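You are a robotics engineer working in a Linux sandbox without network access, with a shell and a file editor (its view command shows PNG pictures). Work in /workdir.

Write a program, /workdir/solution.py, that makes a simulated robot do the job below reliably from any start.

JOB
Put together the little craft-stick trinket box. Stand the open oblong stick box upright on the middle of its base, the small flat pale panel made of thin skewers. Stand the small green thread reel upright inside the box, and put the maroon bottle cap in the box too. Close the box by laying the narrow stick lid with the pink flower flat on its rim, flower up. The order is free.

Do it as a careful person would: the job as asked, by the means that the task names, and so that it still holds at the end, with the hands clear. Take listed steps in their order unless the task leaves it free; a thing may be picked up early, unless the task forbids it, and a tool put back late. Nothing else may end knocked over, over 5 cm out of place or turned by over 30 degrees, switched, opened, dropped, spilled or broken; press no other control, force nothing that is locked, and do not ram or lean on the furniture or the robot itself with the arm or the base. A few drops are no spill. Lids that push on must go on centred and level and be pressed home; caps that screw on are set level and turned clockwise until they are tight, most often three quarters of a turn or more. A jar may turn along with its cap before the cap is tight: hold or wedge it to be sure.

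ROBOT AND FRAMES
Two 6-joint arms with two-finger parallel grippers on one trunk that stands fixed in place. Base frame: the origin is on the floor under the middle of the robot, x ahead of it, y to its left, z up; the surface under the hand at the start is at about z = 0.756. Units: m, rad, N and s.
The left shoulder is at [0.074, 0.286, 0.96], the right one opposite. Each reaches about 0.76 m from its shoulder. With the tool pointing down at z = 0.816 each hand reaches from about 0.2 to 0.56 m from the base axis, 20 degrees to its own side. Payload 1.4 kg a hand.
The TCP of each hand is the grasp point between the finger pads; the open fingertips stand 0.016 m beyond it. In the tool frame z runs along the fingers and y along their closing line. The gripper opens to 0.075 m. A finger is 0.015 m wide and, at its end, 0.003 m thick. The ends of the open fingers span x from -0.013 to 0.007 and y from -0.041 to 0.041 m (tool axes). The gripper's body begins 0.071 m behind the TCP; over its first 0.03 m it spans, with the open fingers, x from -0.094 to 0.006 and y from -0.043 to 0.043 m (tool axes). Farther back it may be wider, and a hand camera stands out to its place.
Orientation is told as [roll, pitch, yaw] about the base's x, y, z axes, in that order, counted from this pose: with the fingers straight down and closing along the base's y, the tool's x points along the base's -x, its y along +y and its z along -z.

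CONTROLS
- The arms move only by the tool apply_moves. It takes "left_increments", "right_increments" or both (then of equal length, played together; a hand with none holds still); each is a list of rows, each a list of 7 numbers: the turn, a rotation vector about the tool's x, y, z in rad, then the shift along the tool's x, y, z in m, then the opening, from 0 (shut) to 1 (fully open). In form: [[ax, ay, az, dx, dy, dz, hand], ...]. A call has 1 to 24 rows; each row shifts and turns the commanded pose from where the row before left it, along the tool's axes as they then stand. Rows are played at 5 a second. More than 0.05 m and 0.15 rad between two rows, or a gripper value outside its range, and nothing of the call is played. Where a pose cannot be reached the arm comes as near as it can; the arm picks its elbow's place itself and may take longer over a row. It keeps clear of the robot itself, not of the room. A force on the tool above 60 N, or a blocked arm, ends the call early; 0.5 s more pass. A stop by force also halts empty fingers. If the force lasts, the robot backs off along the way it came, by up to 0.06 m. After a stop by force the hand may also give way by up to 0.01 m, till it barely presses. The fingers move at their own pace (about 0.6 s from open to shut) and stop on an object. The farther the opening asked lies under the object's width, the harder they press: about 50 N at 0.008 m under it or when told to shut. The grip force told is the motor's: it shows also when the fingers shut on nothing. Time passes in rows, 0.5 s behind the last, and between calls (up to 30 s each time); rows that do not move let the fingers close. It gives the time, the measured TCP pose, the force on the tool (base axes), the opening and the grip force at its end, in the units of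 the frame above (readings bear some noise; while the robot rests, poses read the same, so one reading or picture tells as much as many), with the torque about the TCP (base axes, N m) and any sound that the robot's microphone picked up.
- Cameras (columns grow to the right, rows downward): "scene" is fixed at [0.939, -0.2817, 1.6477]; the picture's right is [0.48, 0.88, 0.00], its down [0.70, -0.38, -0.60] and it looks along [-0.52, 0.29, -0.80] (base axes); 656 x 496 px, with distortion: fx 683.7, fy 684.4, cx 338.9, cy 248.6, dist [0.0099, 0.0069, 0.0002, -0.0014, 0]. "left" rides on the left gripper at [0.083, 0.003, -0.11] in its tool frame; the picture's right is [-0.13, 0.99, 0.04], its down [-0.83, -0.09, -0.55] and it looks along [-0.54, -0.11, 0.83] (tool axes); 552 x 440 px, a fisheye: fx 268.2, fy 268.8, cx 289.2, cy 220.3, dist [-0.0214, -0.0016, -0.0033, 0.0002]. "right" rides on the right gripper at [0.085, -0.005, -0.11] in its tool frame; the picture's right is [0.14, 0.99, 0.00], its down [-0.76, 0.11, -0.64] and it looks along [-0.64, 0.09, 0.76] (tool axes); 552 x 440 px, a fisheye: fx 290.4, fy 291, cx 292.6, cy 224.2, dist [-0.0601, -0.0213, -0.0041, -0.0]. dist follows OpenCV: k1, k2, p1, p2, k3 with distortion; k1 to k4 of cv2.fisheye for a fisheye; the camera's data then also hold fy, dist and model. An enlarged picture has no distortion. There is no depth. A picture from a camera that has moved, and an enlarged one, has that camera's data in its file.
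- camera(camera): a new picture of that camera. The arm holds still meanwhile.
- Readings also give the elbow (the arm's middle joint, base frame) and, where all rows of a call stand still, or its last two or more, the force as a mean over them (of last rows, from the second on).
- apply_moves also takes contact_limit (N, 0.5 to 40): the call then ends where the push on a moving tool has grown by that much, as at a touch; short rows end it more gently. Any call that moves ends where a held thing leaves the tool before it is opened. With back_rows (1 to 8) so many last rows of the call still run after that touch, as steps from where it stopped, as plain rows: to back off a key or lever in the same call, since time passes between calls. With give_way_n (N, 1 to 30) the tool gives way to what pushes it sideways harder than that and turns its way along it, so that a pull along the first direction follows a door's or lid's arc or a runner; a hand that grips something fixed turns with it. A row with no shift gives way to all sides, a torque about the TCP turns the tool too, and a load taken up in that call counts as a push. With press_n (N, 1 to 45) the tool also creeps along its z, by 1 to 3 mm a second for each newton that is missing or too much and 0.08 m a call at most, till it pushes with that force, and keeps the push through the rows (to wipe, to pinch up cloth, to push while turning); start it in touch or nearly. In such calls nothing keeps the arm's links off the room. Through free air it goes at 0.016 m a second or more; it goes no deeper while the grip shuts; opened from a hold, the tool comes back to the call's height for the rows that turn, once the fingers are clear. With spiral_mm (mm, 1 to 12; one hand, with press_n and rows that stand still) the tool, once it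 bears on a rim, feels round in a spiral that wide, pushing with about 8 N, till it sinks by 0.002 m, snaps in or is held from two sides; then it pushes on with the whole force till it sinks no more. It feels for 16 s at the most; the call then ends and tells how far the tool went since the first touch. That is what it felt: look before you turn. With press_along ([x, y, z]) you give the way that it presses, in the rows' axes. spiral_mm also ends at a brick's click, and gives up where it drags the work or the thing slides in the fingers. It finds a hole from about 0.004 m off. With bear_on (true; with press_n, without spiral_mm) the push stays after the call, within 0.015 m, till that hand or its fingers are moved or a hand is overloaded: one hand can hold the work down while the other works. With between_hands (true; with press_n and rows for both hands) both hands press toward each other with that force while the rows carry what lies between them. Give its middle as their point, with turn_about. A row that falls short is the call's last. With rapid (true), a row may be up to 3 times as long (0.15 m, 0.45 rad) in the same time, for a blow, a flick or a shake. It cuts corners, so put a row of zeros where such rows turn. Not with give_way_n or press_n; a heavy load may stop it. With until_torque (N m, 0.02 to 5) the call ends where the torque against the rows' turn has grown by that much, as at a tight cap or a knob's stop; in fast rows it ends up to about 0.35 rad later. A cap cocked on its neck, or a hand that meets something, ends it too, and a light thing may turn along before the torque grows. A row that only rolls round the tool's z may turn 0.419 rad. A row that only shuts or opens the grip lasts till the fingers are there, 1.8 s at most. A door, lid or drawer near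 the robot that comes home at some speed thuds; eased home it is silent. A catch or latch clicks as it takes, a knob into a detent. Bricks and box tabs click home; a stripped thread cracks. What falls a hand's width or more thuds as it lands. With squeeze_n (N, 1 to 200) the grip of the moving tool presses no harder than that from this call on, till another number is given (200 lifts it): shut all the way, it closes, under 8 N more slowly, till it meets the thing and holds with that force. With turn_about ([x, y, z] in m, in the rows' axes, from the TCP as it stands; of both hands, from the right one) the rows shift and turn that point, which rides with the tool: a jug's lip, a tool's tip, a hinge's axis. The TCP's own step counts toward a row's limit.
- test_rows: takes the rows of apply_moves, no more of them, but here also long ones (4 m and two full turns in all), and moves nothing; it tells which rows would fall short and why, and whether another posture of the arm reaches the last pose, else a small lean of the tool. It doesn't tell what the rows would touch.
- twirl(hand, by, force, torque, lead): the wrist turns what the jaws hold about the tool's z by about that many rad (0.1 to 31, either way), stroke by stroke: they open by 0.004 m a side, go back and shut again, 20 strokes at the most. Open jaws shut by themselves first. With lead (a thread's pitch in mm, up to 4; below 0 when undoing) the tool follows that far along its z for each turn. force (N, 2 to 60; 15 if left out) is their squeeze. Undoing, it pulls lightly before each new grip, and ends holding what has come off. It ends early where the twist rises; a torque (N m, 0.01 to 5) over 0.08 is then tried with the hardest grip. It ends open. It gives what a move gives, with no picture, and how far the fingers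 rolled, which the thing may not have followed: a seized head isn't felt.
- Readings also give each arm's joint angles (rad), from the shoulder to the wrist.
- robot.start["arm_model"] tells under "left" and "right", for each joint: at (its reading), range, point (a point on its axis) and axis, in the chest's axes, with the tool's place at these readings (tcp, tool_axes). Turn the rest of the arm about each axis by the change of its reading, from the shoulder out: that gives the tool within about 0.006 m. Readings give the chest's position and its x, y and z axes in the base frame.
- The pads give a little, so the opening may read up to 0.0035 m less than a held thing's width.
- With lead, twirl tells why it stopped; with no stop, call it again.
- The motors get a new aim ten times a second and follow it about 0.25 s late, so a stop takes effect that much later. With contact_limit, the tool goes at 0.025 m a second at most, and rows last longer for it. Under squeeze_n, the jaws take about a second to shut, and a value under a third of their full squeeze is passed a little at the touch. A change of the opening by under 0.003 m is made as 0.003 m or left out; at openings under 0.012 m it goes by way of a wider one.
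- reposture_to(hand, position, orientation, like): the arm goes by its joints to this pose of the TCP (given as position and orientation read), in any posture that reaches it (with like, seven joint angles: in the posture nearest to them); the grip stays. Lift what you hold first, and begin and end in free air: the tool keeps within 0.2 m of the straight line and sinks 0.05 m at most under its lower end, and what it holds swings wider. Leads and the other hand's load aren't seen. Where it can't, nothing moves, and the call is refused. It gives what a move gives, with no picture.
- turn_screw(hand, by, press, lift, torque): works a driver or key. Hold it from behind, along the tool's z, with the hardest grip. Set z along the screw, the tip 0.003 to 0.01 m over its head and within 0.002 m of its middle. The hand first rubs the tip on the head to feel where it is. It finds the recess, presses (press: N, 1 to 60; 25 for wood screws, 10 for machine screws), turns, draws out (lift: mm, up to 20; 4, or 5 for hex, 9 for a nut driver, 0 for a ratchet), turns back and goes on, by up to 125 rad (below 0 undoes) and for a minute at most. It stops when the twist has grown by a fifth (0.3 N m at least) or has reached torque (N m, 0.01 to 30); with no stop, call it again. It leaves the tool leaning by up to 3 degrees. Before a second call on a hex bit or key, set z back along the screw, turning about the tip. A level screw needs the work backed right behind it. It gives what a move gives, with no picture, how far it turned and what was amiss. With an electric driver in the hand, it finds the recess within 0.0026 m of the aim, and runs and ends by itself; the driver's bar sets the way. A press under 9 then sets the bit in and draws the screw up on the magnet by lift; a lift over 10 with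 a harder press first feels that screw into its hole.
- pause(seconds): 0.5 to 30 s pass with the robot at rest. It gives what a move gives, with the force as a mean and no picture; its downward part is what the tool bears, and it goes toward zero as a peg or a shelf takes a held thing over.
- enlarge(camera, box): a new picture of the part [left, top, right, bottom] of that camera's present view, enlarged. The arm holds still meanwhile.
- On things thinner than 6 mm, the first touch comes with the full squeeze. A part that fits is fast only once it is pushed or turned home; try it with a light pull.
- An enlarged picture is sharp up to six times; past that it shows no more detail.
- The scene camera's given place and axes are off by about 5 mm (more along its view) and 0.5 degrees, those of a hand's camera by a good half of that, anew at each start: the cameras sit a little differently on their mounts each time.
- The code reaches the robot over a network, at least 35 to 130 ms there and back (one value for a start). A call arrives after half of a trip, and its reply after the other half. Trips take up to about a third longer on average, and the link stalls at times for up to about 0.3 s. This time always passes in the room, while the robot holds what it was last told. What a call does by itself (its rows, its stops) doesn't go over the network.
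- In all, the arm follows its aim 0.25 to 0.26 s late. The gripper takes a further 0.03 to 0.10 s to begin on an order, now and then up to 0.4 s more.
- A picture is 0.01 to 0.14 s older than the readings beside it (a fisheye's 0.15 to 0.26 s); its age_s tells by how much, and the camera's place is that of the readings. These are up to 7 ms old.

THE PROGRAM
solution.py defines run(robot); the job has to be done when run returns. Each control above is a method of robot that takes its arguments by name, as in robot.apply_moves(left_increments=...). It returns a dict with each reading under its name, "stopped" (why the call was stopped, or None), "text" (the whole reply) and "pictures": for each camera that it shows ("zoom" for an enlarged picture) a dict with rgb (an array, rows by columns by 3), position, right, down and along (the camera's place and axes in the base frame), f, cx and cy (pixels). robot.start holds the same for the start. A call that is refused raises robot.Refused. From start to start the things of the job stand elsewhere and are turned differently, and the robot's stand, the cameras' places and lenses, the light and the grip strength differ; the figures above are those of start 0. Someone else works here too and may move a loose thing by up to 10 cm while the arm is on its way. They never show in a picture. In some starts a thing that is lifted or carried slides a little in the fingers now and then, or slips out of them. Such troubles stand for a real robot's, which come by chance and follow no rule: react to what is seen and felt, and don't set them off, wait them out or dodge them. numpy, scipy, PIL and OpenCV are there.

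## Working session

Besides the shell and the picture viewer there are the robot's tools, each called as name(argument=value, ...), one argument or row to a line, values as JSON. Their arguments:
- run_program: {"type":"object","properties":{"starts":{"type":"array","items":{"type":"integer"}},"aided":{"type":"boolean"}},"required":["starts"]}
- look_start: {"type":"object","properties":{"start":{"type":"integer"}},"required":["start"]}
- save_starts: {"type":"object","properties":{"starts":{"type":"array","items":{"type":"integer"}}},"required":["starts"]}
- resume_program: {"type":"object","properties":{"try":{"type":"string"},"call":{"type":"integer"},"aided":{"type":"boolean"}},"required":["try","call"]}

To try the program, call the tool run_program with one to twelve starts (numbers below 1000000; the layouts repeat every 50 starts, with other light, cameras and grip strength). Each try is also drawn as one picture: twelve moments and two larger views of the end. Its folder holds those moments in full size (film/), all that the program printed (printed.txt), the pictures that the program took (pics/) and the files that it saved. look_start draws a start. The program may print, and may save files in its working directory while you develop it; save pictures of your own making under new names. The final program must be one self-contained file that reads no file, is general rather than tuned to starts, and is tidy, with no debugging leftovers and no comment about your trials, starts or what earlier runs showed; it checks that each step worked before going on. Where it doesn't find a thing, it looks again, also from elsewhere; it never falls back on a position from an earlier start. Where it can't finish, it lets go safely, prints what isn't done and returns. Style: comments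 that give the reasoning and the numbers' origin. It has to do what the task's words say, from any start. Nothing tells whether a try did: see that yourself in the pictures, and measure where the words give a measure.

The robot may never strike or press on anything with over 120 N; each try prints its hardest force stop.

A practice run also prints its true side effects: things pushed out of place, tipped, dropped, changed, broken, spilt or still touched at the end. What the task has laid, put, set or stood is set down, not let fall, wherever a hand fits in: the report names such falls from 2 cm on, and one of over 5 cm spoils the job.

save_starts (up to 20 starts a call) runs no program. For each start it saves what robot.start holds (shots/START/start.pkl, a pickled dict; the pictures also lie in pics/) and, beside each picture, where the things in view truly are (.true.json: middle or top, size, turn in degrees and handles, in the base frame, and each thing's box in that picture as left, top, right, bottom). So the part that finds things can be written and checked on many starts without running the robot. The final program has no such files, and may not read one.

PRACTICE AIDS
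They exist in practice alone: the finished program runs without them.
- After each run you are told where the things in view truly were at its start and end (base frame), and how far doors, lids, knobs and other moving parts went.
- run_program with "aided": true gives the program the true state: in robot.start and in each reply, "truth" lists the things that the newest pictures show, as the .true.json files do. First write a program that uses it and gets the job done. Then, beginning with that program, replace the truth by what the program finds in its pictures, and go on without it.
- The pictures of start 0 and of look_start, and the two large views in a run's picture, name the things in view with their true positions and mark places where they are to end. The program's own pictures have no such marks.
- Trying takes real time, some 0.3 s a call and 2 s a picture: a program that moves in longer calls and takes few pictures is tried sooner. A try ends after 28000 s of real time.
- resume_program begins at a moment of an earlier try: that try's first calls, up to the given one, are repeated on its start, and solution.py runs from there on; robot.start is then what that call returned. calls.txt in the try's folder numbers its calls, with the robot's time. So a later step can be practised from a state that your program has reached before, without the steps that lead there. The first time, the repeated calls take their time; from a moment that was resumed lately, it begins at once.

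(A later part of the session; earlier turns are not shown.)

```bash
cd /workdir && wc -l src/*.py && cat src/a_head.py src/b_vision.py
```

```text
   96 src/a_head.py
  312 src/b_vision.py
  114 src/c_things.py
  321 src/d_arm.py
  337 src/e_plan.py
  609 src/f_job.py
 1789 total
"""Puts the craft-stick trinket box together."""
from collections import Counter, namedtuple
from itertools import product

import cv2
import numpy as np
from scipy.spatial import ConvexHull
from scipy.spatial.transform import Rotation

MM = 0.001
DEG = np.pi / 180
UP = np.array([0.0, 0.0, 1.0])


class Trouble(Exception):
    """A step did not work out; the job looks at the table again and goes on from what it sees."""


class Misgrip(Trouble):
    """The thing is where it should be, but this kind of grip does not get it."""


class Stuck(Exception):
    """There is no way to go on."""


# ---------------------------------------------------------------- poses (4 x 4 matrices)

def turn(vector):
    return cv2.Rodrigues(np.asarray(vector, float))[0]


def turn_of(R):
    return Rotation.from_matrix(R[:3, :3]).as_rotvec()


def pose(place=(0, 0, 0), R=np.eye(3)):
    T = np.eye(4)
    T[:3, :3], T[:3, 3] = R, place
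    return T


def flat(x, y, z=0.0, yaw=0.0):
    return pose((x, y, z), turn(UP * yaw))


def inv(T):
    return pose(-T[:3, :3].T @ T[:3, 3], T[:3, :3].T)


def apply(T, points):
    return np.asarray(points) @ T[:3, :3].T + T[:3, 3]


def carried(poses, points):
    """The points as each of a stack of poses places them."""
    return points @ poses[..., :3, :3].swapaxes(-1, -2) + poses[..., None, :3, 3]


def nudge(T, step):
    """T shifted by step[:3] and turned about its own origin by step[3:], along the outer axes."""
    return pose(T[:3, 3] + step[:3], turn(step[3:]) @ T[:3, :3])


def step_to(T, goal):
    return np.r_[goal[:3, 3] - T[:3, 3], turn_of(goal[:3, :3] @ T[:3, :3].T)]


def raised(T, height):
    return pose(T[:3, 3] + UP * height, T[:3, :3])


def yaw_of(T):
    return np.arctan2(T[1, 0] - T[0, 1], T[0, 0] + T[1, 1])


def tilt_of(T):
    return np.arccos(np.clip(T[2, 2], -1, 1))


def levelled(T):
    return flat(*T[:3, 3], yaw_of(T))


def apart(A, B):
    return np.linalg.norm(A[:2, 3] - B[:2, 3])


def wrap(angle, period=2 * np.pi):
    return (angle + period / 2) % period - period / 2


def ramp(value, low, high):
    return np.clip((value - low) / (high - low), 0, 1)


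# ---------------------------------------------------------------- pictures

class Picture:
    """A camera picture, white-balanced on the paper that covers the table, with its colour maps."""

    def __init__(self, data):
        self.data, self.f = data, data["f"]
        axes = np.c_[data["right"], data["down"], data["along"]]
        self.pose = pose(data["position"], Rotation.from_matrix(axes).as_matrix())
        self.rgb = (data["rgb"] / self.paper_white(data["rgb"])).astype(np.float32)
        self.size = np.array(self.rgb.shape[1::-1])
        r, g, b = np.moveaxis(self.rgb, 2, 0)
        light = self.rgb.mean(2)
        level = light + 0.1
        colour = np.ptp(self.rgb, axis=2) / level
        # Differences over the light level hardly change in a shadow. Shaded paper keeps over
        # 0.4 of its light and under 0.2 of colour; the palest wood has 0.26 of colour.
        self.maps = {
            "yellow": (r + g) / 2 - b,
            "wood": ((r + g) / 2 - b) / level,
            "green": (g - r) / level + 0.3 * (1 - light),
            "red": (r + b / 2 - 1.5 * g) / level + 0.3 * (1 - light),
            "pink": (r + b / 2 - 1.5 * g) / level,
            "dark": 1 - light,
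            "paper": ramp(light, 0.3, 0.45) * ramp(colour, 0.3, 0.18),
        }

    @staticmethod
    def paper_white(rgb):
        pixels = rgb[::4, ::4].reshape(-1, 3).astype(np.float32) + 1
        light = pixels.mean(1)
        pale = (pixels.max(1) < 1.35 * pixels.min(1)) & (light > 60)
        if pale.sum() < 50:
            return np.full(3, 220.0)
        return np.median(pixels[pale & (light >= np.percentile(light[pale], 60))], axis=0)

    def project(self, points):
        """Pixels of points given in the camera's axes."""
        x, y, z = np.moveaxis(points, -1, 0)
        dist = self.data.get("dist")
        if self.data.get("model") == "fisheye":
            r = np.hypot(x, y) + 1e-12
            angle = np.minimum(np.arctan2(r, z), 1.45)
            scale = angle * np.polyval(np.r_[dist[::-1], 1], angle ** 2) / r
            x, y = x * scale, y * scale
        else:
            x, y = x / np.maximum(z, MM), y / np.maximum(z, MM)
            if dist is not None:
                k1, k2, p1, p2, k3 = dist
                r2 = np.minimum(x * x + y * y, 1)
                scale = 1 + r2 * (k1 + r2 * (k2 + r2 * k3))
                x, y = (x * scale + 2 * p1 * x * y + p2 * (r2 + 2 * x * x),
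                        y * scale + 2 * p2 * x * y + p1 * (r2 + 2 * y * y))
        return np.stack([self.data["cx"] + self.f * x, self.data["cy"] + self.data.get("fy", self.f) * y], -1)

    def shows(self, pixels, border=4):
        return ((pixels > border) & (pixels < self.size - 1 - border)).all(-1)


def sample(image, pixels):
    return cv2.remap(image, pixels.astype(np.float32), None, cv2.INTER_LINEAR, borderMode=cv2.BORDER_REPLICATE)


# ---------------------------------------------------------------- outlines of the things

def stroke(a, b, out, colour, count, trim=0.0, drop=0.0):
    """Outline points from a to b (mm), each as (near, far, out, along, colour). `out` points
    away from the thing. An upright side shows its foot (`near`, lower by `drop`) as the outline
    where it faces the camera, and its top (`far`) where it faces away."""
    a, b = np.array(a, float), np.array(b, float)
    length = np.linalg.norm(b - a)
    along = (b - a) / length
    return [(a + along * s - UP * drop, a + along * s, out, along, colour)
            for s in np.linspace(trim, length - trim, count)]


def line(a, b, low, high, colour, count, trim=0.0):
    """The level edge of an upright side, the thing on its left."""
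    out = np.cross(np.r_[b, 0] - np.r_[a, 0], UP)
    return stroke((*a, high), (*b, high), out / np.linalg.norm(out), colour, count, trim, high - low)


def arc(centre, radius, low, high, colour, count, span=(0, 360), taper=0.0):
    angles = np.linspace(*span, count, endpoint=span[1] - span[0] < 360) * DEG
    return [((*(centre + (radius - taper) * n), low), (*(centre + radius * n), high), (*n, 0), (-n[1], n[0], 0), colour)
            for n in np.c_[np.cos(angles), np.sin(angles)]]


def ring(centre, radius, height, count):
    return [edge[1] for edge in arc(centre, radius, height, height, None, count)]


def prism(corners, low, high):
    return [(x, y, z) for x, y, *_ in corners for z in (low, high)]


def solid(points):
    """The faces of the convex body round these points (mm)."""
    return np.unique(ConvexHull(np.array(points, float) * MM).equations.round(9), axis=0)


def hidden(eye, points, faces, margin=0.0):
    """Which points a convex body hides from the eye."""
    slope = (points - eye) @ faces[:, :3].T
    meet = (margin - faces[:, :3] @ eye - faces[:, 3]) / np.where(np.abs(slope) < 1e-12, 1e-12, slope)
    return np.where(slope < 0, meet, 0).max(-1).clip(0) < np.where(slope < 0, 1, meet).min(-1).clip(None, 1)


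class Outline:
    """Edges of a thing in its own frame, with those of its parts that can hide them."""

    def __init__(self, edges, parts=()):
        near, far, self.normal, self.along, self.colour = map(np.array, zip(*edges))
        self.near, self.far, self.parts = near * MM, far * MM, parts

    def seen_from(self, eye):
        """The outline's points, each with its outward direction and its direction along the edge."""
        side = self.far - self.near
        outward = self.normal - UP * ((side * self.normal).sum(1) / np.maximum(side[:, 2], 1e-9))[:, None]
        return np.where((((eye - self.near) * outward).sum(1) > 0)[:, None], self.near, self.far), self.normal, self.along

    def in_view(self, seen, blockers, margin=2 * MM):
        """Which edge points nothing hides; `seen` and the blockers' poses are in the camera's axes."""
        eye = inv(seen)[:3, 3]
        points = self.seen_from(eye)[0]
        clear = np.ones(len(points), bool)
        for faces in self.parts:
            clear &= ~hidden(eye, points, faces)
        for place, faces in blockers:
            clear &= ~hidden(inv(place)[:3, 3], apply(inv(place) @ seen, points), faces, margin)
        return clear


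class LyingSpool(Outline):
    """The outline of a spool that lies along x is made anew for each eye: of each flange the
    half that stands against the background, and the two lines where the view grazes the thread."""

    def __init__(self, flange, thread, length, colour):
        self.shape = flange, thread, length / 2, colour
        super().__init__(self.edges(UP))

    def edges(self, eye):
        flange, thread, half, colour = self.shape
        x, y, z = eye / MM - UP * flange
        graze, edges = np.arccos(thread / max(np.hypot(y, z), flange)), []
        for end in (-1, 1):
            rim = np.linspace(graze, 2 * np.pi - graze, 20) if end * x > half else np.linspace(-graze, graze, 20)
            out, *spokes = ((0, np.sin(a), np.cos(a)) for a in np.arctan2(y, z) + np.r_[end * graze, rim[1:-1]])
            middle = UP * flange + thread * np.array(out)
            edges += stroke(middle - (half, 0, 0), middle + (half, 0, 0), out, colour, 8, 3.5)
            for spoke in np.array(spokes):
                point = (end * half, 0, flange) + flange * spoke
                edges.append((point, point, ((end, 0, 0) + spoke) / np.sqrt(2), np.cross(spoke, (1, 0, 0)), colour))
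        return edges

    def seen_from(self, eye):
        return Outline(self.edges(eye)).seen_from(eye)


# ---------------------------------------------------------------- finding an outline in a picture

def search(picture, thing, view, rest, extent, blockers, on_paper, cell=2 * MM, count=3):
    """The best poses, with their scores, of a thing that lies as high and as slanted as the pose
    `rest`, within +-extent of it and turned any way. `view` leads to the camera's axes. The picture
    is redrawn from above at each height at which the thing has edges, so that trying a place is
    only a shift of these drawings."""
    plane, pad = levelled(rest), int(np.ceil((thing.radius + 16 * MM) / cell))
    slant, seen = inv(plane) @ rest, view @ plane
    nx, ny = (int(e / cell) for e in extent)
    grid = np.stack(np.meshgrid(np.arange(-nx - pad, nx + pad + 1), np.arange(-ny - pad, ny + pad + 1),
                                [0], indexing="ij"), -1)[:, :, 0] * cell
    blur = max(0.5, 0.4 * cell * picture.f / np.linalg.norm(seen[:3, 3]))
    layers, drawings = {}, {}

    def colour_at(colour, point):
        level = round(point[2] / cell)
        if level not in layers:
            points = apply(seen, grid + UP * level * cell)
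            pixels = picture.project(points)
            layers[level] = pixels, picture.shows(pixels)
            for place, faces in blockers:
                layers[level][1][hidden(inv(place)[:3, 3], apply(inv(place), points), faces, 3 * MM)] = False
        if (colour, level) not in drawings:
            pixels, shown = layers[level]
            values = sample(cv2.GaussianBlur(picture.maps[colour], (0, 0), blur), pixels)
            drawings[colour, level] = np.where(shown, values, np.float32("nan"))
        i, j = np.round(point[:2] / cell).astype(int) + pad
        return drawings[colour, level][i:i + 2 * nx + 1, j:j + 2 * ny + 1]

    # What is hidden (NaN) counts neither much for nor much against a place. The edges and each
    # group of patches are factors of the score, so none of them can make up for another.
    scores, outline = [], thing.outline if on_paper else thing.marks
    for yaw in thing.yaws:
        spin = flat(0, 0, 0, yaw) @ slant
        points, normals, _ = outline.seen_from(inv(seen @ spin)[:3, 3])
        use = np.flatnonzero(outline.in_view(seen @ spin, ()))[::2]
        score = np.zeros((2 * nx + 1, 2 * ny + 1), np.float32)
        for point, out, colour in zip(apply(spin, points[use]), apply(spin, normals[use]), outline.colour[use]):
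            step = colour_at(colour, point - 3 * MM * out) - colour_at(colour, point + 3 * MM * out)
            score += np.where(np.isnan(step), 0.3, np.clip(step / 0.16, -1, 1)) / len(use)
        for colour, none, full, points in thing.patches:
            if on_paper or colour != "paper":
                values = np.array([colour_at(colour, point) for point in apply(spin, np.array(points) * MM)])
                score *= np.where(np.isnan(values), 0.7, ramp(values, none, full)).mean(0)
        scores.append(score)
    best, best_yaw, found = np.max(scores, 0), np.argmax(scores, 0), []
    for _ in range(count):
        i, j = np.unravel_index(best.argmax(), best.shape)
        found.append((best[i, j], plane @ flat((i - nx) * cell, (j - ny) * cell, 0, thing.yaws[best_yaw[i, j]]) @ slant))
        best[np.hypot(*np.ogrid[-i:2 * nx + 1 - i, -j:2 * ny + 1 - j]) * cell < 0.6 * thing.radius] = -1
    return [(score, place) for score, place in found if score > 0.15]


class Edges:
    """The colour steps that a picture has within `reach` of an outline."""

    def __init__(self, picture, outline, seen, reach, blockers):
        self.picture, (self.points, *ways) = picture, outline.seen_from(inv(seen)[:3, 3])
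        pixels, outside, beside = (picture.project(apply(seen, self.points + 0.1 * MM * way)) for way in (0, *ways))
        along = (beside - pixels) / (np.linalg.norm(beside - pixels, axis=1, keepdims=True) + 1e-12)
        self.across = np.c_[along[:, 1], -along[:, 0]]
        self.across *= np.sign(((outside - pixels) * self.across).sum(1, keepdims=True))
        self.visible = picture.shows(pixels) & outline.in_view(seen, blockers)
        self.pixel = np.median(np.linalg.norm(apply(seen, self.points), axis=1)) / picture.f

        # The thing's own colour, averaged over half the reach on either side (which evens out
        # the stripes of skewers and sticks), picks the step ...
        width, most = max(2, round(max(1.2 * MM, reach / 2) / self.pixel)), max(3, round(reach / self.pixel))
        offsets = np.arange(-most - width - 3, most + width + 4)
        lanes = [(pixels + k * max(1, 0.4 * MM / self.pixel) * along)[:, None] + offsets[:, None] * self.across[:, None]
                 for k in (-1, 0, 1)]
        profile = np.zeros(lanes[0].shape[:2], np.float32)
        for colour in set(outline.colour):
            own = outline.colour == colour
            profile[own] = np.mean([sample(picture.maps[colour], lane[own]) for lane in lanes], 0)
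        step = cv2.filter2D(profile, -1, np.r_[np.ones(width), 0, -np.ones(width)][None] / width)
        rows = np.arange(len(step))
        at = (step * np.exp(-0.5 * (offsets / (1.2 * most)) ** 2) * (np.abs(offsets) <= most)).argmax(1)
        self.weight = ramp(step[rows, at], 0.04, 0.12) * self.visible

        # ... and the steepest change between the two colours that meet there places it finely.
        at = np.clip(at, width + 3, len(offsets) - width - 4)
        rgb = np.mean([sample(picture.rgb, lane) for lane in lanes], 0)
        blend = np.einsum("nsc,nc->ns", rgb, rgb[rows, at - width] - rgb[rows, at + width])
        slope = cv2.filter2D(blend, -1, np.array([[0.5, 1, 0, -1, -0.5]])).clip(0)
        slope_near = slope * (np.abs(np.arange(len(offsets)) - at[:, None]) <= max(2, width // 2 + 1))
        at = np.clip(slope_near.argmax(1), 1, len(offsets) - 2)
        a, b, c = (slope[rows, at + k] for k in (-1, 0, 1))
        shift = offsets[at] + np.clip(0.5 * (c - a) / np.maximum(2 * b - a - c, 1e-6), -1, 1)
        self.pixels = pixels + shift[:, None] * self.across

    def misfit(self, seen):
        return ((self.picture.project(apply(seen, self.points)) - self.pixels) * self.across).sum(1) * self.pixel


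def spread(*sigmas):
    return np.diag(np.square(sigmas))


def fit(picture, outline, view, guess, doubt, blockers=(), reaches=(7, 5, 3, 2, 1.2, 1.2), step=np.zeros(6)):
    """Lays an outline on the picture's edges. `view` leads from the frame of `guess` to the
    camera's axes; `doubt` is the covariance of the step from the guess to the truth. Returns the
    pose, its covariance and the share of the visible outline that lies on an edge."""
    prior = np.linalg.inv(doubt)
    for reach in np.minimum(np.array(reaches) * MM, MM + 2 * np.sqrt(doubt[0, 0])):
        edges = Edges(picture, outline, view @ nudge(guess, step), reach, blockers)
        misfit, *nearby = (edges.misfit(view @ nudge(guess, step + d)) for d in np.eye(7, 6, -1) * 1e-5)
        slopes = (nearby - misfit).T / 1e-5
        for power in (1, 2, 2, 2):
            trust = (1 + (misfit / max(reach / 4, 0.7 * edges.pixel)) ** 2) ** -power
            weight = edges.weight * trust / max(0.5 * MM, 1.5 * edges.pixel) ** 2
            certainty = slopes.T @ (slopes * weight[:, None]) + prior
            step = step - np.linalg.solve(certainty, slopes.T @ (weight * misfit) + prior @ step)
            misfit = edges.misfit(view @ nudge(guess, step))
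    good = (np.abs(misfit) < max(0.6 * MM, edges.pixel)) & (edges.weight > 0.5)
    # A few visible points fit anywhere, so at least 30 % of the outline counts as visible.
    return nudge(guess, step), np.linalg.inv(certainty), good.sum() / max(edges.visible.sum(), 0.3 * len(good))


def fit_thoroughly(picture, outline, view, guess, doubt, blockers):
    """A fit that explains only a part of the outline may be caught with the rest out of reach of
    its edges, so it is tried again from further along the two ways that this part leaves most open."""
    best = place, after, share = fit(picture, outline, view, guess, doubt, blockers)
    scale = np.repeat([1, np.abs(outline.far).max() / 2], 3)
    ways = np.linalg.eigh(after * np.outer(scale, scale))[1].T / scale
    for way, length in ((-1, 5), (-1, -5), (-1, 11), (-1, -11), (-2, 5), (-2, -5)) if 0.3 < share < 0.85 else ():
        start = step_to(guess, place) + ways[way] * length * MM
        other = fit(picture, outline, view, guess, doubt, blockers, (4, 3, 2, 1.2, 1.2), start)
        if other[2] > max(best[2], share + 0.1, 0.6):
            best = other
    return best


class Camera:
    def __init__(self, robot, name):
        self.robot, self.name = robot, name
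        self.lens = Picture(robot.start["pictures"][name])

    def whole(self):
        return Picture(self.robot.camera(camera=self.name)["pictures"][self.name])

    def close_up(self, points, margin):
        """An enlarged picture round these points (camera's axes), with some paper about them."""
        pixels = self.lens.project(points).clip(0, self.lens.size)
        middle = (pixels.min(0) + pixels.max(0)) / 2
        half = np.ptp(pixels, axis=0).max() / 2 + self.lens.f * margin / np.linalg.norm(points.mean(0))
        half = np.clip(half, self.lens.size[1] / 12, self.lens.size[1] / 2)
        middle = middle.clip(half, self.lens.size - half)
        box = [int(v) for v in np.r_[middle - half, middle + half]]
        return Picture(self.robot.enlarge(camera=self.name, box=box)["pictures"]["zoom"])
```

```bash
cd /workdir && cat src/c_things.py src/d_arm.py
```

```text
# ---------------------------------------------------------------- the things (mm, measured in enlarged pictures)
# Each frame has its origin under the middle of the thing, x along its length and z up.

class Thing:
    """`patches` are points that should have a colour, as (map, none, full, points); `body` is a
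    list of point sets whose hulls fill the thing; `spin` is the turn after which it looks alike;
    `marks` is the part of the outline that needs no paper behind it."""

    def __init__(self, name, outline, patches, body, spin, marks=None):
        self.name, self.outline, self.patches, self.spin, self.marks = name, outline, patches, spin, marks or outline
        self.solids = [solid(part) for part in body]
        self.body = [np.array(part) * MM for part in body]
        self.corners = np.vstack(self.body)
        self.radius, self.height = np.hypot(*self.corners.T[:2]).max(), self.corners[:, 2].max()
        self.yaws = np.arange(0, spin, 8 * DEG) if spin else [0.0]
        grid = np.mgrid[-64:65:8, -64:65:8, 1:2].reshape(3, -1).T * MM
        self.footprint = np.vstack([self.corners, grid[(grid @ self.solids[0][:, :3].T + self.solids[0][:, 3] < 0).all(1)]])


def sides(corners):
    return zip(corners, corners[1:] + corners[:1])


# The box is a little wider at its +x end. Its long rim sticks lie on the short ones.
BOX_OUTSIDE = [(-50.5, -29.5), (44.8, -35.0), (49.8, 35.0), (-44.3, 29.7)]
BOX_INSIDE = [(-41.1, -21.5), (37.1, -26.0), (40.7, 25.9), (-36.5, 21.5)]
BOX_FLOOR, BOX_SEAT, BOX_TOP = 9.0, 43.8, 45.3
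BOX_WELL = solid(prism(BOX_INSIDE, -100, 200))
BOX_WALLS = [solid(prism(outer + inner, 0, BOX_TOP)) for outer, inner in zip(sides(BOX_OUTSIDE), sides(BOX_INSIDE))]


def make_box():
    edges = []
    for k, (outer, inner) in enumerate(zip(sides(BOX_OUTSIDE), sides(BOX_INSIDE))):
        top, count = (BOX_SEAT, 14) if k % 2 else (BOX_TOP, 22)
        edges += line(*outer, top - 1.4, top, "yellow", count, 9.5)
        edges += line(*inner[::-1], top - 0.4, top, "yellow", count, 2)
    for x, y in ((-41.0, 25.3), (47.3, 30.3), (-47.5, -25.6), (41.7, -30.5)):
        edges += arc((x, y), 4.5, BOX_TOP - 1.4, BOX_TOP, "yellow", 5, np.array([-50, 50]) + 180 * (x < 0))
    rim = [edge[1] for side in sides(list((np.array(BOX_OUTSIDE) + BOX_INSIDE) / 2))
           for edge in line(*side, BOX_TOP, BOX_TOP, None, 5, 5)]
    inside = [(x, y, BOX_TOP) for x in (-25, 0, 25) for y in (-12, 12)]
    return Thing("box", Outline(edges), [("yellow", 0.15, 0.3, rim), ("paper", 1, 0, inside)],
                 [prism(BOX_OUTSIDE, 0, BOX_TOP)], 2 * np.pi)


PANEL_CORNERS = [(-55.8, 40.0), (-51.5, -39.9), (55.8, -40.0), (51.5, 39.9)]
PANEL_TOP = 7.0


def make_panel():
    edges = []
    # Cross sticks stand out near the ends of the long sides, so those stretches are left out.
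    for side, low, high, trim in zip(sides(PANEL_CORNERS), (3.2, 4.6) * 2, (6.0, 5.8) * 2, (4, 16) * 2):
        edges += line(*side, low, high, "wood", 24, trim)
    inside = [(x, y, 6) for x in (-42, -14, 14, 42) for y in (-28, 0, 28)]
    around = [(x, y, 6) for x in (-64, 64) for y in (-25, 0, 25)] + [(x, y, 6) for x in (-35, 0, 35) for y in (-49, 49)]
    return Thing("panel", Outline(edges), [("wood", 0.1, 0.22, inside), ("paper", 0, 1, around)],
                 [prism(PANEL_CORNERS, 0, PANEL_TOP)], np.pi)


FLOWER = 30.4, 9.6


def make_lid():
    """A plate of sticks 1.7 thick with a pink stripe at its narrow end and a brown disc at the
    other; the flower stands over the disc, and a stick lies aslant along the +y side."""
    edges = line((-45, -17.5), (45, -23), 0.1, 1.7, "wood", 26, 9) + line((45, 22.2), (-45, 17.9), 0.1, 1.7, "wood", 22, 1)
    for across in (-1, -1 / 3, 1 / 3, 1):
        edges += arc((-44.6, 13.3 * across + 0.2), 4.3, 0.1, 1.7, "wood", 5, (130, 230))
        if across > -1:
            edges += arc((46.5, 18.3 * across - 0.4), 4.3, 0.1, 1.7, "wood", 5, (-50, 50))
    marks = arc((20.8, 1.8), 24.6, 3.8, 3.8, "dark", 16, (210, 300))
    for a, b, height, count in (((-42.2, 20.4), (-44.5, -16.4), 2.3, 14), ((-41.5, -15.5), (-37.8, 19.5), 3.3, 14),
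                                ((-37.9, 20.4), (-42.2, 20.4), 2.3, 3), ((-44.5, -16.5), (-40.5, -16.7), 2.3, 3),
                                ((-17.1, 7.4), (-20.6, 3.2), 2.5, 4),
                                ((42.6, -12.6), (40.3, -26.9), 2.3, 6), ((40.3, -27.2), (46.8, -27.5), 2.3, 4),
                                ((46.8, -27.5), (47.8, -12), 2.3, 6)):
        marks += line(a, b, height, height, "pink", count, 1.2)
    flower = [(FLOWER[0] + x, FLOWER[1] + 0.93 * y, z + 0.37 * y) for x, y, _ in ring((0, 0), 22, 0, 12) for z in (18.6, 21.6)]
    stick = prism([(-36, 22), (-36, 12), (4, 8), (4, 19)], 2, 7)
    disc = prism(ring((20.8, 1.8), 23.5, 0, 12), 2.5, 4.6)
    plate = prism([(-49, -17.5), (51, -24), (51, 22.2), (-49, 20.5)], 0, 3)
    colours = [("pink", 0.05, 0.2, ring(FLOWER, 12, 19, 10)),
               ("wood", 0.1, 0.25, [(x, y, 2) for x in (-35, -22, -9) for y in (-12, 0)]),
               ("paper", 0, 1, [(x, y, 1) for x in (-40, -15) for y in (-27, 29)])]
    parts = [solid(flower + [(4, 13, 18), (52, 30, 20)]), solid(stick), solid(disc)]
    return Thing("lid", Outline(edges + marks, parts), colours, [plate, flower], 2 * np.pi, Outline(marks, parts))


def make_round(name, colour, radius, height, taper):
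    """In the box the glossy side of reel and cap mirrors the floor, and only the top stands out."""
    colours = [(colour, 0.2, 0.4, ring((0, 0), 12, height - 2, 12)), ("paper", 0, 1, ring((0, 0), 28, height / 2, 12))]
    whole = Outline(arc((0, 0), radius, 0.2, height - 0.2, colour, 60, taper=taper))
    top = Outline(arc((0, 0), radius, height - 0.6, height - 0.2, colour, 60))
    return Thing(name, whole, colours, [prism(ring((0, 0), radius, 0, 12), 0, height)], 0, top)


def make_fallen_reel():
    colours = [("green", 0.2, 0.4, [(x, y, 16) for x in (-6, 0, 6) for y in (-10, -4, 4, 10)]),
               ("paper", 0, 1, ring((0, 0), 30, 16, 12))]
    body = [(x, y, z) for x in (-10, 10) for y, z, _ in ring((0, 16), 16, 0, 12)]
    return Thing("fallen reel", LyingSpool(16.0, 13.7, 20.0, "green"), colours, [body], np.pi)


BOX, PANEL, LID, FALLEN_REEL = make_box(), make_panel(), make_lid(), make_fallen_reel()
REEL, CAP = make_round("reel", "green", 16.0, 20.0, 0.1), make_round("cap", "red", 17.5, 12.0, 0.9)


def forms(thing):
    """The ways in which a thing may lie."""
    return (REEL, FALLEN_REEL) if thing is REEL else (thing,)


# ---------------------------------------------------------------- the hand's shape (mm, tool axes)
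# Seen from the side a finger is a triangle with a flat tip 12 wide: its edge on the camera's
# side is straight and the other one slants. It thickens with the height above the tip.

TIP = np.array([2.0, 0.0, 16.0]) * MM
FULL_GAP = 0.075
FINGER_HEIGHTS, FINGER_BACKS, FINGER_THICKNESS = (0, 29, 53, 72), (-5, -31, -53, -94), (2.7, 7.9, 17.3, 24)


def finger_section(height, side):
    back, thick = (np.interp(height, FINGER_HEIGHTS, v) for v in (FINGER_BACKS, FINGER_THICKNESS))
    return [(x, side * y, 16 - height) for x in (7, back) for y in (0, thick)]


FINGER_SOLIDS = [(side, solid(finger_section(low, side) + finger_section(high, side)))
                 for side in (-1, 1) for low, high in zip(FINGER_HEIGHTS, FINGER_HEIGHTS[1:])]
PALM = prism([(7, 45), (7, -45), (-94, -45), (-94, 45)], -56, -85)
PALM_SOLID = solid(PALM)


def finger_points(gap, heights):
    return np.vstack([np.array(finger_section(h, side)) * MM + (0, side * gap / 2, 0) for h in heights for side in (-1, 1)])


def hand_points(gap):
    """Points on the fingers, the palm, and the camera with its bar."""
    camera = [(45, 0, -114), (91, 13, -103), (91, -13, -103), (107, 13, -119), (107, -13, -119)]
    return np.vstack([finger_points(gap, (0, 10, 20, 35, 53, 72)), np.array(PALM[::2] + camera) * MM])


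def finger_outline(gap):
    """The fingers' edges as the hand's camera sees them."""
    edges = []
    for side in (-1, 1):
        def at(x, thick, height):
            return x, side * (gap / MM / 2 + thick), 16 - height
        edges += stroke(at(7, 2.1, 0), at(7, 7.2, 28), (0, side, 0), "dark", 16, 1.5)
        edges += stroke(at(7, 8.7, 32), at(7, 17, 52), (0, side, 0), "dark", 8, 1)
        edges += stroke(at(-7.6, 0, 2), at(-35, 0, 42), (0, -side, 0), "dark", 16, 2)
        edges += stroke(at(-7.6, 0, 0.7), at(7, 0, 0.7), (0, -side, 0), "dark", 5, 3)
        edges += stroke(at(7, 0.3, 1.8), at(7, 1.8, 1.8), (0, 0, 1), "dark", 3)
    return Outline(edges)


def hand_pose(point, yaw, lean):
    """The tool's pose with its fingertips over `point`, their lowest corner at its height.
    A lean points the fingers outward along `yaw`, which adds reach and lowers the camera."""
    R = turn(UP * yaw) @ turn([0, -lean, 0]) @ np.diag([-1.0, 1.0, -1.0])
    return pose(point + UP * 5 * MM * abs(np.sin(lean)) - R @ TIP, R)


def heading(T):
    return np.arctan2(-T[0, 1], T[1, 1])


# ---------------------------------------------------------------- an arm

# Link lengths, from the joints' axes in robot.start["arm_model"].
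SHOULDER_OUT, UPPER_ARM, FOREARM, FOREARM_BEND, WRIST_LINK = 0.020, 0.264, 0.2522, 0.240, 0.074
LONGEST_SPAN = UPPER_ARM + FOREARM - 8 * MM  # any straighter, the elbow no longer follows its command
WRIST_IN_TOOL = np.array([-0.044, 0.0, -0.1663])
# Measured by stepping each joint to and fro (rad): friction makes it trail its command by SLACK,
# the arm's weight adds SAG, and each step comes out longer or shorter by about SCATTER.
SLACK, SAG = np.array([4.5, 13.5, 6, 6, 8, 6]) * 1e-3, np.array([0, 3.5, 2, 0, 0, 0]) * 1e-3
SCATTER = np.array([0.7, 2, 3, 2.5, 1.5, 1.5]) * 1e-3
# The wrist's joints are off by some 2 degrees each (pitch, swing, roll); sag and the mounting of
# hand and arm add smaller tilts. These offsets are learnt from things that lie level.
OFFSET_DOUBT = spread(*np.array([2.5, 2.5, 2, 0.5, 0.4, 0.4, 0.4, 0.4]) * DEG)


class Arm:
    """One arm with its camera. `read` is the tool's pose by the motors, `tool` the same with the
    tilt put right that the camera has shown, and `command` the pose last asked for."""

    def __init__(self, robot, side):
        self.robot, self.side, self.camera = robot, side, Camera(robot, side)
        start = robot.start
        self.shoulder = np.add(start["chest position"], [*start["arm_model"][side]["point"][0][:2], 0])
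        self.offsets, self.offset_doubt = np.zeros(8), OFFSET_DOUBT
        self.take(start)
        self.command, self.opening, self.ways = self.read, 1.0, np.zeros(6)
        self.view = self.given_view = inv(self.camera.lens.pose) @ self.read
        self.calibration = 0.4  # the best share of the fingers' outline found so far
        # The bias leads from where the scene camera sees a thing to where this arm finds it.
        self.bias, self.bias_known = np.zeros(3), False
        self.load, self.grip, self.held, self.hold_gap = None, None, None, None

    def take(self, reply):
        R = Rotation.from_euler("xyz", reply[self.side + "_orientation"]).as_matrix() @ np.diag([-1.0, 1.0, -1.0])
        self.read, self.gap = pose(reply[self.side + "_position"], R), reply[self.side + "_finger_gap"]

    @property
    def tool(self):
        return nudge(self.read, np.r_[0, 0, 0, self.tilt_model(self.read) @ self.offsets])

    def as_read(self, T):
        """Tool poses as the motors would read them (the small turn is taken to second order)."""
        tilt, read = (self.tilt_model(T) @ self.offsets)[..., None], T.copy()
        first = np.cross(tilt, T[..., :3, :3], axis=-2)
        read[..., :3, :3] += np.cross(tilt, first, axis=-2) / 2 - first
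        return read

    # -- reach

    def posture(self, T):
        """For tool poses: the wrist's place from the shoulder, the arm's outward direction, the
        pitch joints' axis, the direction of the link before the wrist, the distance that upper
        arm and forearm span, and the forearm's angle from the vertical."""
        wrist = T[..., :3, 3] + T[..., :3, :3] @ WRIST_IN_TOOL - self.shoulder
        out = wrist * [1, 1, 0] / np.linalg.norm(wrist[..., :2], axis=-1, keepdims=True)
        axis = np.cross(UP, out)
        link = T[..., :3, 2] - axis * (T[..., :3, 2] * axis).sum(-1, keepdims=True)
        link /= np.linalg.norm(link, axis=-1, keepdims=True)
        span = wrist - WRIST_LINK * link - SHOULDER_OUT * out
        length = np.linalg.norm(span, axis=-1)
        bend = np.arccos(((FOREARM ** 2 + length ** 2 - UPPER_ARM ** 2) / (2 * FOREARM * length)).clip(-1, 0.998))
        return wrist, out, axis, link, length, np.arctan2((span * out).sum(-1), span[..., 2]) + bend

    def jacobian(self, T):
        """How each of the six joints shifts and turns the tool."""
        wrist, out, axis, link, _, forearm = self.posture(T)
        fourth = wrist - WRIST_LINK * link
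        elbow = fourth - FOREARM * (out * np.sin(forearm) + UP * np.cos(forearm))
        axes = np.array([UP, axis, axis, axis, np.cross(axis, link), T[:3, 2]])
        levers = T[:3, 3] - self.shoulder - np.array([0 * out, SHOULDER_OUT * out, elbow, fourth, wrist, wrist])
        return np.c_[np.cross(axes, levers), axes].T

    def margins(self, T):
        """For poses as read: the reach that is left (m), and the angle to the nearest stop of a wrist joint."""
        _, out, axis, link, length, forearm = self.posture(T)
        pitch = wrap(np.arctan2((link * out).sum(-1), link[..., 2]) - forearm - FOREARM_BEND)
        unrolled = np.cross(axis, link)
        roll = np.arctan2((unrolled * T[..., :3, 1]).sum(-1), (unrolled * T[..., :3, 0]).sum(-1))
        return LONGEST_SPAN - length, np.minimum(88 * DEG - np.abs(pitch), 118 * DEG - np.abs(roll))

    def reaches(self, T):
        return min(self.margins(self.as_read(T))) > 0

    def strain(self, hands):
        """Cost of working at these poses (in the scene camera's frame) and 3 cm over them."""
        hands = self.as_read(pose(self.bias) @ hands)
        camera_x = hands[..., 0, 3] + hands[..., 0, :3] @ np.array([0.107, 0, -0.119])
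        near = np.minimum(np.linalg.norm(self.posture(hands)[0][..., :2], axis=-1), camera_x)
        low = self.margins(hands)
        hands[..., 2, 3] += 30 * MM
        reach, angle = np.minimum(low, self.margins(hands))
        cost = 3 * ramp(reach, 40 * MM, 0) ** 2 + 2 * ramp(angle, 15 * DEG, 3 * DEG) ** 2 + 2 * ramp(near, 0.24, 0.19)
        return np.where((reach < 0) | (angle < 3 * DEG) | (near < 0.19), NEVER, cost)

    def within_reach(self, T):
        """T, drawn toward the shoulder as far as is needed to reach it."""
        for _ in range(40):
            if self.reaches(T):
                break
            T = pose(T[:3, 3] - 2 * MM * self.posture(T)[1], T[:3, :3])
        return T

    # -- moving

    def play(self, poses, **options):
        """Leads the commanded pose through these poses, one a row where the rows' limits allow."""
        rows = []
        for pose_ in poses:
            start, step = self.command, step_to(self.command, pose_)
            count = int(max(np.linalg.norm(step[:3]) / 0.045, np.linalg.norm(step[3:]) / 0.14)) + 1
            for k in range(count):
                after = nudge(start, step * (k + 1) / count)
                row, self.command = inv(self.command) @ after, after
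                rows.append([*turn_of(row), *row[:3, 3], self.opening])
        for first in range(0, len(rows), 24):
            options[self.side + "_increments"] = np.array(rows[first:first + 24]).tolist()
            reply = self.robot.apply_moves(**options)
            self.take(reply)
            if reply["stopped"]:
                self.command = self.read
                raise Trouble(f"the {self.side} arm stopped: {reply['stopped']}")

    def route(self, start, goal, stride):
        """Poses from start to goal that swing about the shoulder and keep the wrist's roll off its stops."""
        ends = []
        for T in (start, goal):
            x, y, z = T[:3, 3] - self.shoulder
            bearing = np.arctan2(y, x)
            ends.append(np.r_[np.hypot(x, y), z, bearing, bearing + wrap(heading(T) - bearing),
                              turn_of(turn(-UP * heading(T)) @ T[:3, :3] @ np.diag([-1.0, 1.0, -1.0]))])
        change = ends[1] - ends[0]
        count = int(max(np.linalg.norm(goal[:3, 3] - start[:3, 3]), np.linalg.norm(change[3:]) / 4) * 1.2 / stride) + 2
        return [pose(self.shoulder + (r * np.cos(bearing), r * np.sin(bearing), z),
                     turn(UP * yaw) @ turn(lean) @ np.diag([-1.0, 1.0, -1.0]))
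                for r, z, bearing, yaw, *lean in np.linspace(*ends, count)]

    def lead(self):
        """By how much each joint's command is ahead of it, apart from the sag."""
        return np.linalg.solve(self.jacobian(self.read), step_to(self.read, self.command)) + SAG

    def glide(self, path):
        """Follows a path, with each joint's command ahead by its slack in the way that it turns."""
        lead, last, commands = self.lead(), self.read, []
        for T in self.as_read(np.array(path)):
            jacobian = self.jacobian(T)
            lead = np.clip(lead + 2 * np.linalg.solve(jacobian, step_to(last, T)), -SLACK, SLACK)
            commands.append(nudge(T, jacobian @ (lead - SAG)))
            last = T
        self.unlearn_tilt(0.4)
        self.play(commands)
        self.ways = np.sign(self.lead())

    def centre(self):
        """What has to be in the right place (tool axes): the load, or else the fingertips. A slant
        in the fingers that lifts the load's edge by under 2 mm does no harm, and is not made up for."""
        if not self.load:
            return pose(TIP)
        back, most = turn_of(inv(self.grip.hand @ self.held)) * (1, 1, 0), 2 * MM / self.load.radius
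        return self.held @ pose(R=turn(back * most / max(np.linalg.norm(back), most)))

    def correct(self, goal):
        """One short step toward the goal. Every joint that moves adds its scatter, and one that
        turns back (against its last way) far more, so the step uses only the joints that pay."""
        centre, effect = self.centre(), self.jacobian(self.read)
        effect[:3] += np.cross(effect[3:].T, self.tool[:3, :3] @ centre[:3, 3]).T
        # Height matters half as much as the place, and a degree as much as 0.6 mm.
        weights = np.array([1, 1, 0.5, 0.035, 0.035, 0.035])
        miss, effect = weights * step_to(self.tool @ centre, self.within_reach(goal) @ centre), weights[:, None] * effect

        def error(want):
            scatter = np.where(want * self.ways < 0, SLACK / 2, SCATTER * (want != 0))
            return np.sum((effect @ want - miss) ** 2) + np.sum((effect * scatter) ** 2)

        want = min((np.linalg.lstsq(effect * used, miss, rcond=None)[0] * used for used in product((0, 1), repeat=6)), key=error)
        # Part of the present lead is chance, so it is blended with the usual one. Against
        # something in the way the push thus levels off at four times the step.
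        lead, usual = self.lead(), SLACK * np.sign(want)
        more = np.where(want * self.ways < 0, 0.8 * usual - lead, 0.25 * (usual - lead) * (want != 0))
        self.ways = np.where(want == 0, self.ways, np.sign(want))
        step = self.jacobian(self.command) @ (want + more)
        count = int(np.linalg.norm(miss[:3] / weights[:3]) / (8 * MM)) + 1
        self.unlearn_tilt(0.05)
        self.play([nudge(self.command, step * (k + 1) / count) for k in range(count)])

    def rise(self, *heights):
        start = self.tool
        self.glide([self.within_reach(raised(start, height)) for height in heights])

    def pressure(self):
        """How far the command lies below the tool, beyond what friction accounts for (about 1.3 N a mm)."""
        lead = self.lead()
        return -self.jacobian(self.read)[2] @ (lead - lead.clip(-SLACK, SLACK))

    def set_gap(self, gap, **options):
        """Moves the fingers and waits until they are there or stand still."""
        self.opening = float(np.clip(gap / FULL_GAP, 0, 1))
        for _ in range(3):
            before = self.gap
            self.play([self.command] * 2, **options)
            if abs(self.gap - gap) < 0.2 * MM or abs(self.gap - before) < 0.3 * MM:
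                break

    def holds(self):
        """Whether the fingers are still as far apart as the load keeps them."""
        if self.load and self.gap < max(self.hold_gap - 6 * MM, 0.3 * MM):
            self.load = None
        return self.load is not None

    # -- seeing

    def blockers(self, with_load=True):
        """What hides the table from the hand's camera, as (pose in the camera's axes, faces)."""
        parts = [(self.view @ pose((0, side * self.gap / 2, 0)), faces) for side, faces in FINGER_SOLIDS]
        if self.load and with_load:
            parts += [(self.view @ self.held, faces) for faces in self.load.solids]
        return parts + [(self.view, PALM_SOLID)]

    def calibrate(self):
        """The camera's given place on the hand is off by some mm; the open fingers show by how much."""
        if self.calibration > 0.9:
            return
        outline = finger_outline(self.gap)
        picture = self.camera.close_up(apply(self.given_view, outline.far), 12 * MM)
        shift, _, share = fit(picture, outline, self.given_view, pose(), spread(*[4 * MM] * 3, *[0.3 * DEG] * 3),
                              reaches=(9, 7, 5, 4, 3, 2, 1.2, 1.2))
        note("calibrate", self.side, shift[:3, 3] / MM, share, picture=picture, items=[(outline, self.given_view @ shift)])
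        if share > self.calibration:
            self.view, self.calibration = self.given_view @ shift, share

    def prospect(self, thing, place, tool):
        """How well the camera would see a thing with the tool at this pose: the share of its
        outline that shows at over 8 degrees, and by about how much its place would be left open.
        An edge fixes the thing only across the view of it, to 0.3 mm for some 20 points."""
        seen, lens, outline = self.view @ inv(tool) @ place, self.camera.lens, thing.outline
        rays = inv(seen)[:3, 3] - outline.far
        shown = lens.shows(lens.project(apply(seen, outline.far)), 30) & outline.in_view(seen, self.blockers())
        shown &= rays[:, 2] > np.sin(8 * DEG) * np.linalg.norm(rays, axis=1)
        across = np.cross(rays, outline.along)
        slopes = (np.c_[across, np.cross(outline.far, across)] / np.linalg.norm(across, axis=1, keepdims=True))[shown]
        certainty = slopes.T @ slopes / (1.3 * MM) ** 2 + np.linalg.inv(spread(*np.repeat([8 * MM, 2 * DEG], 3)))
        return shown.mean(), np.sqrt(np.linalg.inv(certainty)[:2, :2].trace())

    def tilt_model(self, T):
        """How each of the offsets turns the tool."""
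        wrist, _, axis, link, _, _ = self.posture(T)
        stretch = (np.linalg.norm(wrist[..., :2], axis=-1, keepdims=True) - 0.45) / 0.1
        x, y, z = np.moveaxis(T[..., :3, :3], -1, 0)
        return np.stack([axis, np.cross(axis, link), z, axis * stretch, x, y, 0 * x + (1, 0, 0), 0 * x + (0, 1, 0)], -1)

    def tilt_doubt(self):
        """Covariance of the tool's tilt, with 0.4 degrees for what the offsets do not explain."""
        model = self.tilt_model(self.read)[:2]
        return model @ self.offset_doubt @ model.T + spread(0.4 * DEG, 0.4 * DEG)

    def learn_tilt(self, seeming_tilt, doubt_after):
        """A level thing that seems tilted tells the tool's tilt (a Kalman step)."""
        doubt = self.tilt_doubt()
        gain = self.offset_doubt @ self.tilt_model(self.read)[:2].T @ np.linalg.inv(doubt)
        self.offsets = self.offsets - gain @ seeming_tilt
        self.offset_doubt = self.offset_doubt - gain @ (doubt - doubt_after) @ gain.T

    def unlearn_tilt(self, share):
        """The wrist's gears have up to 5 degrees of play, which a move or a touch may take up."""
        self.offset_doubt = self.offset_doubt + share * (OFFSET_DOUBT - self.offset_doubt)
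```

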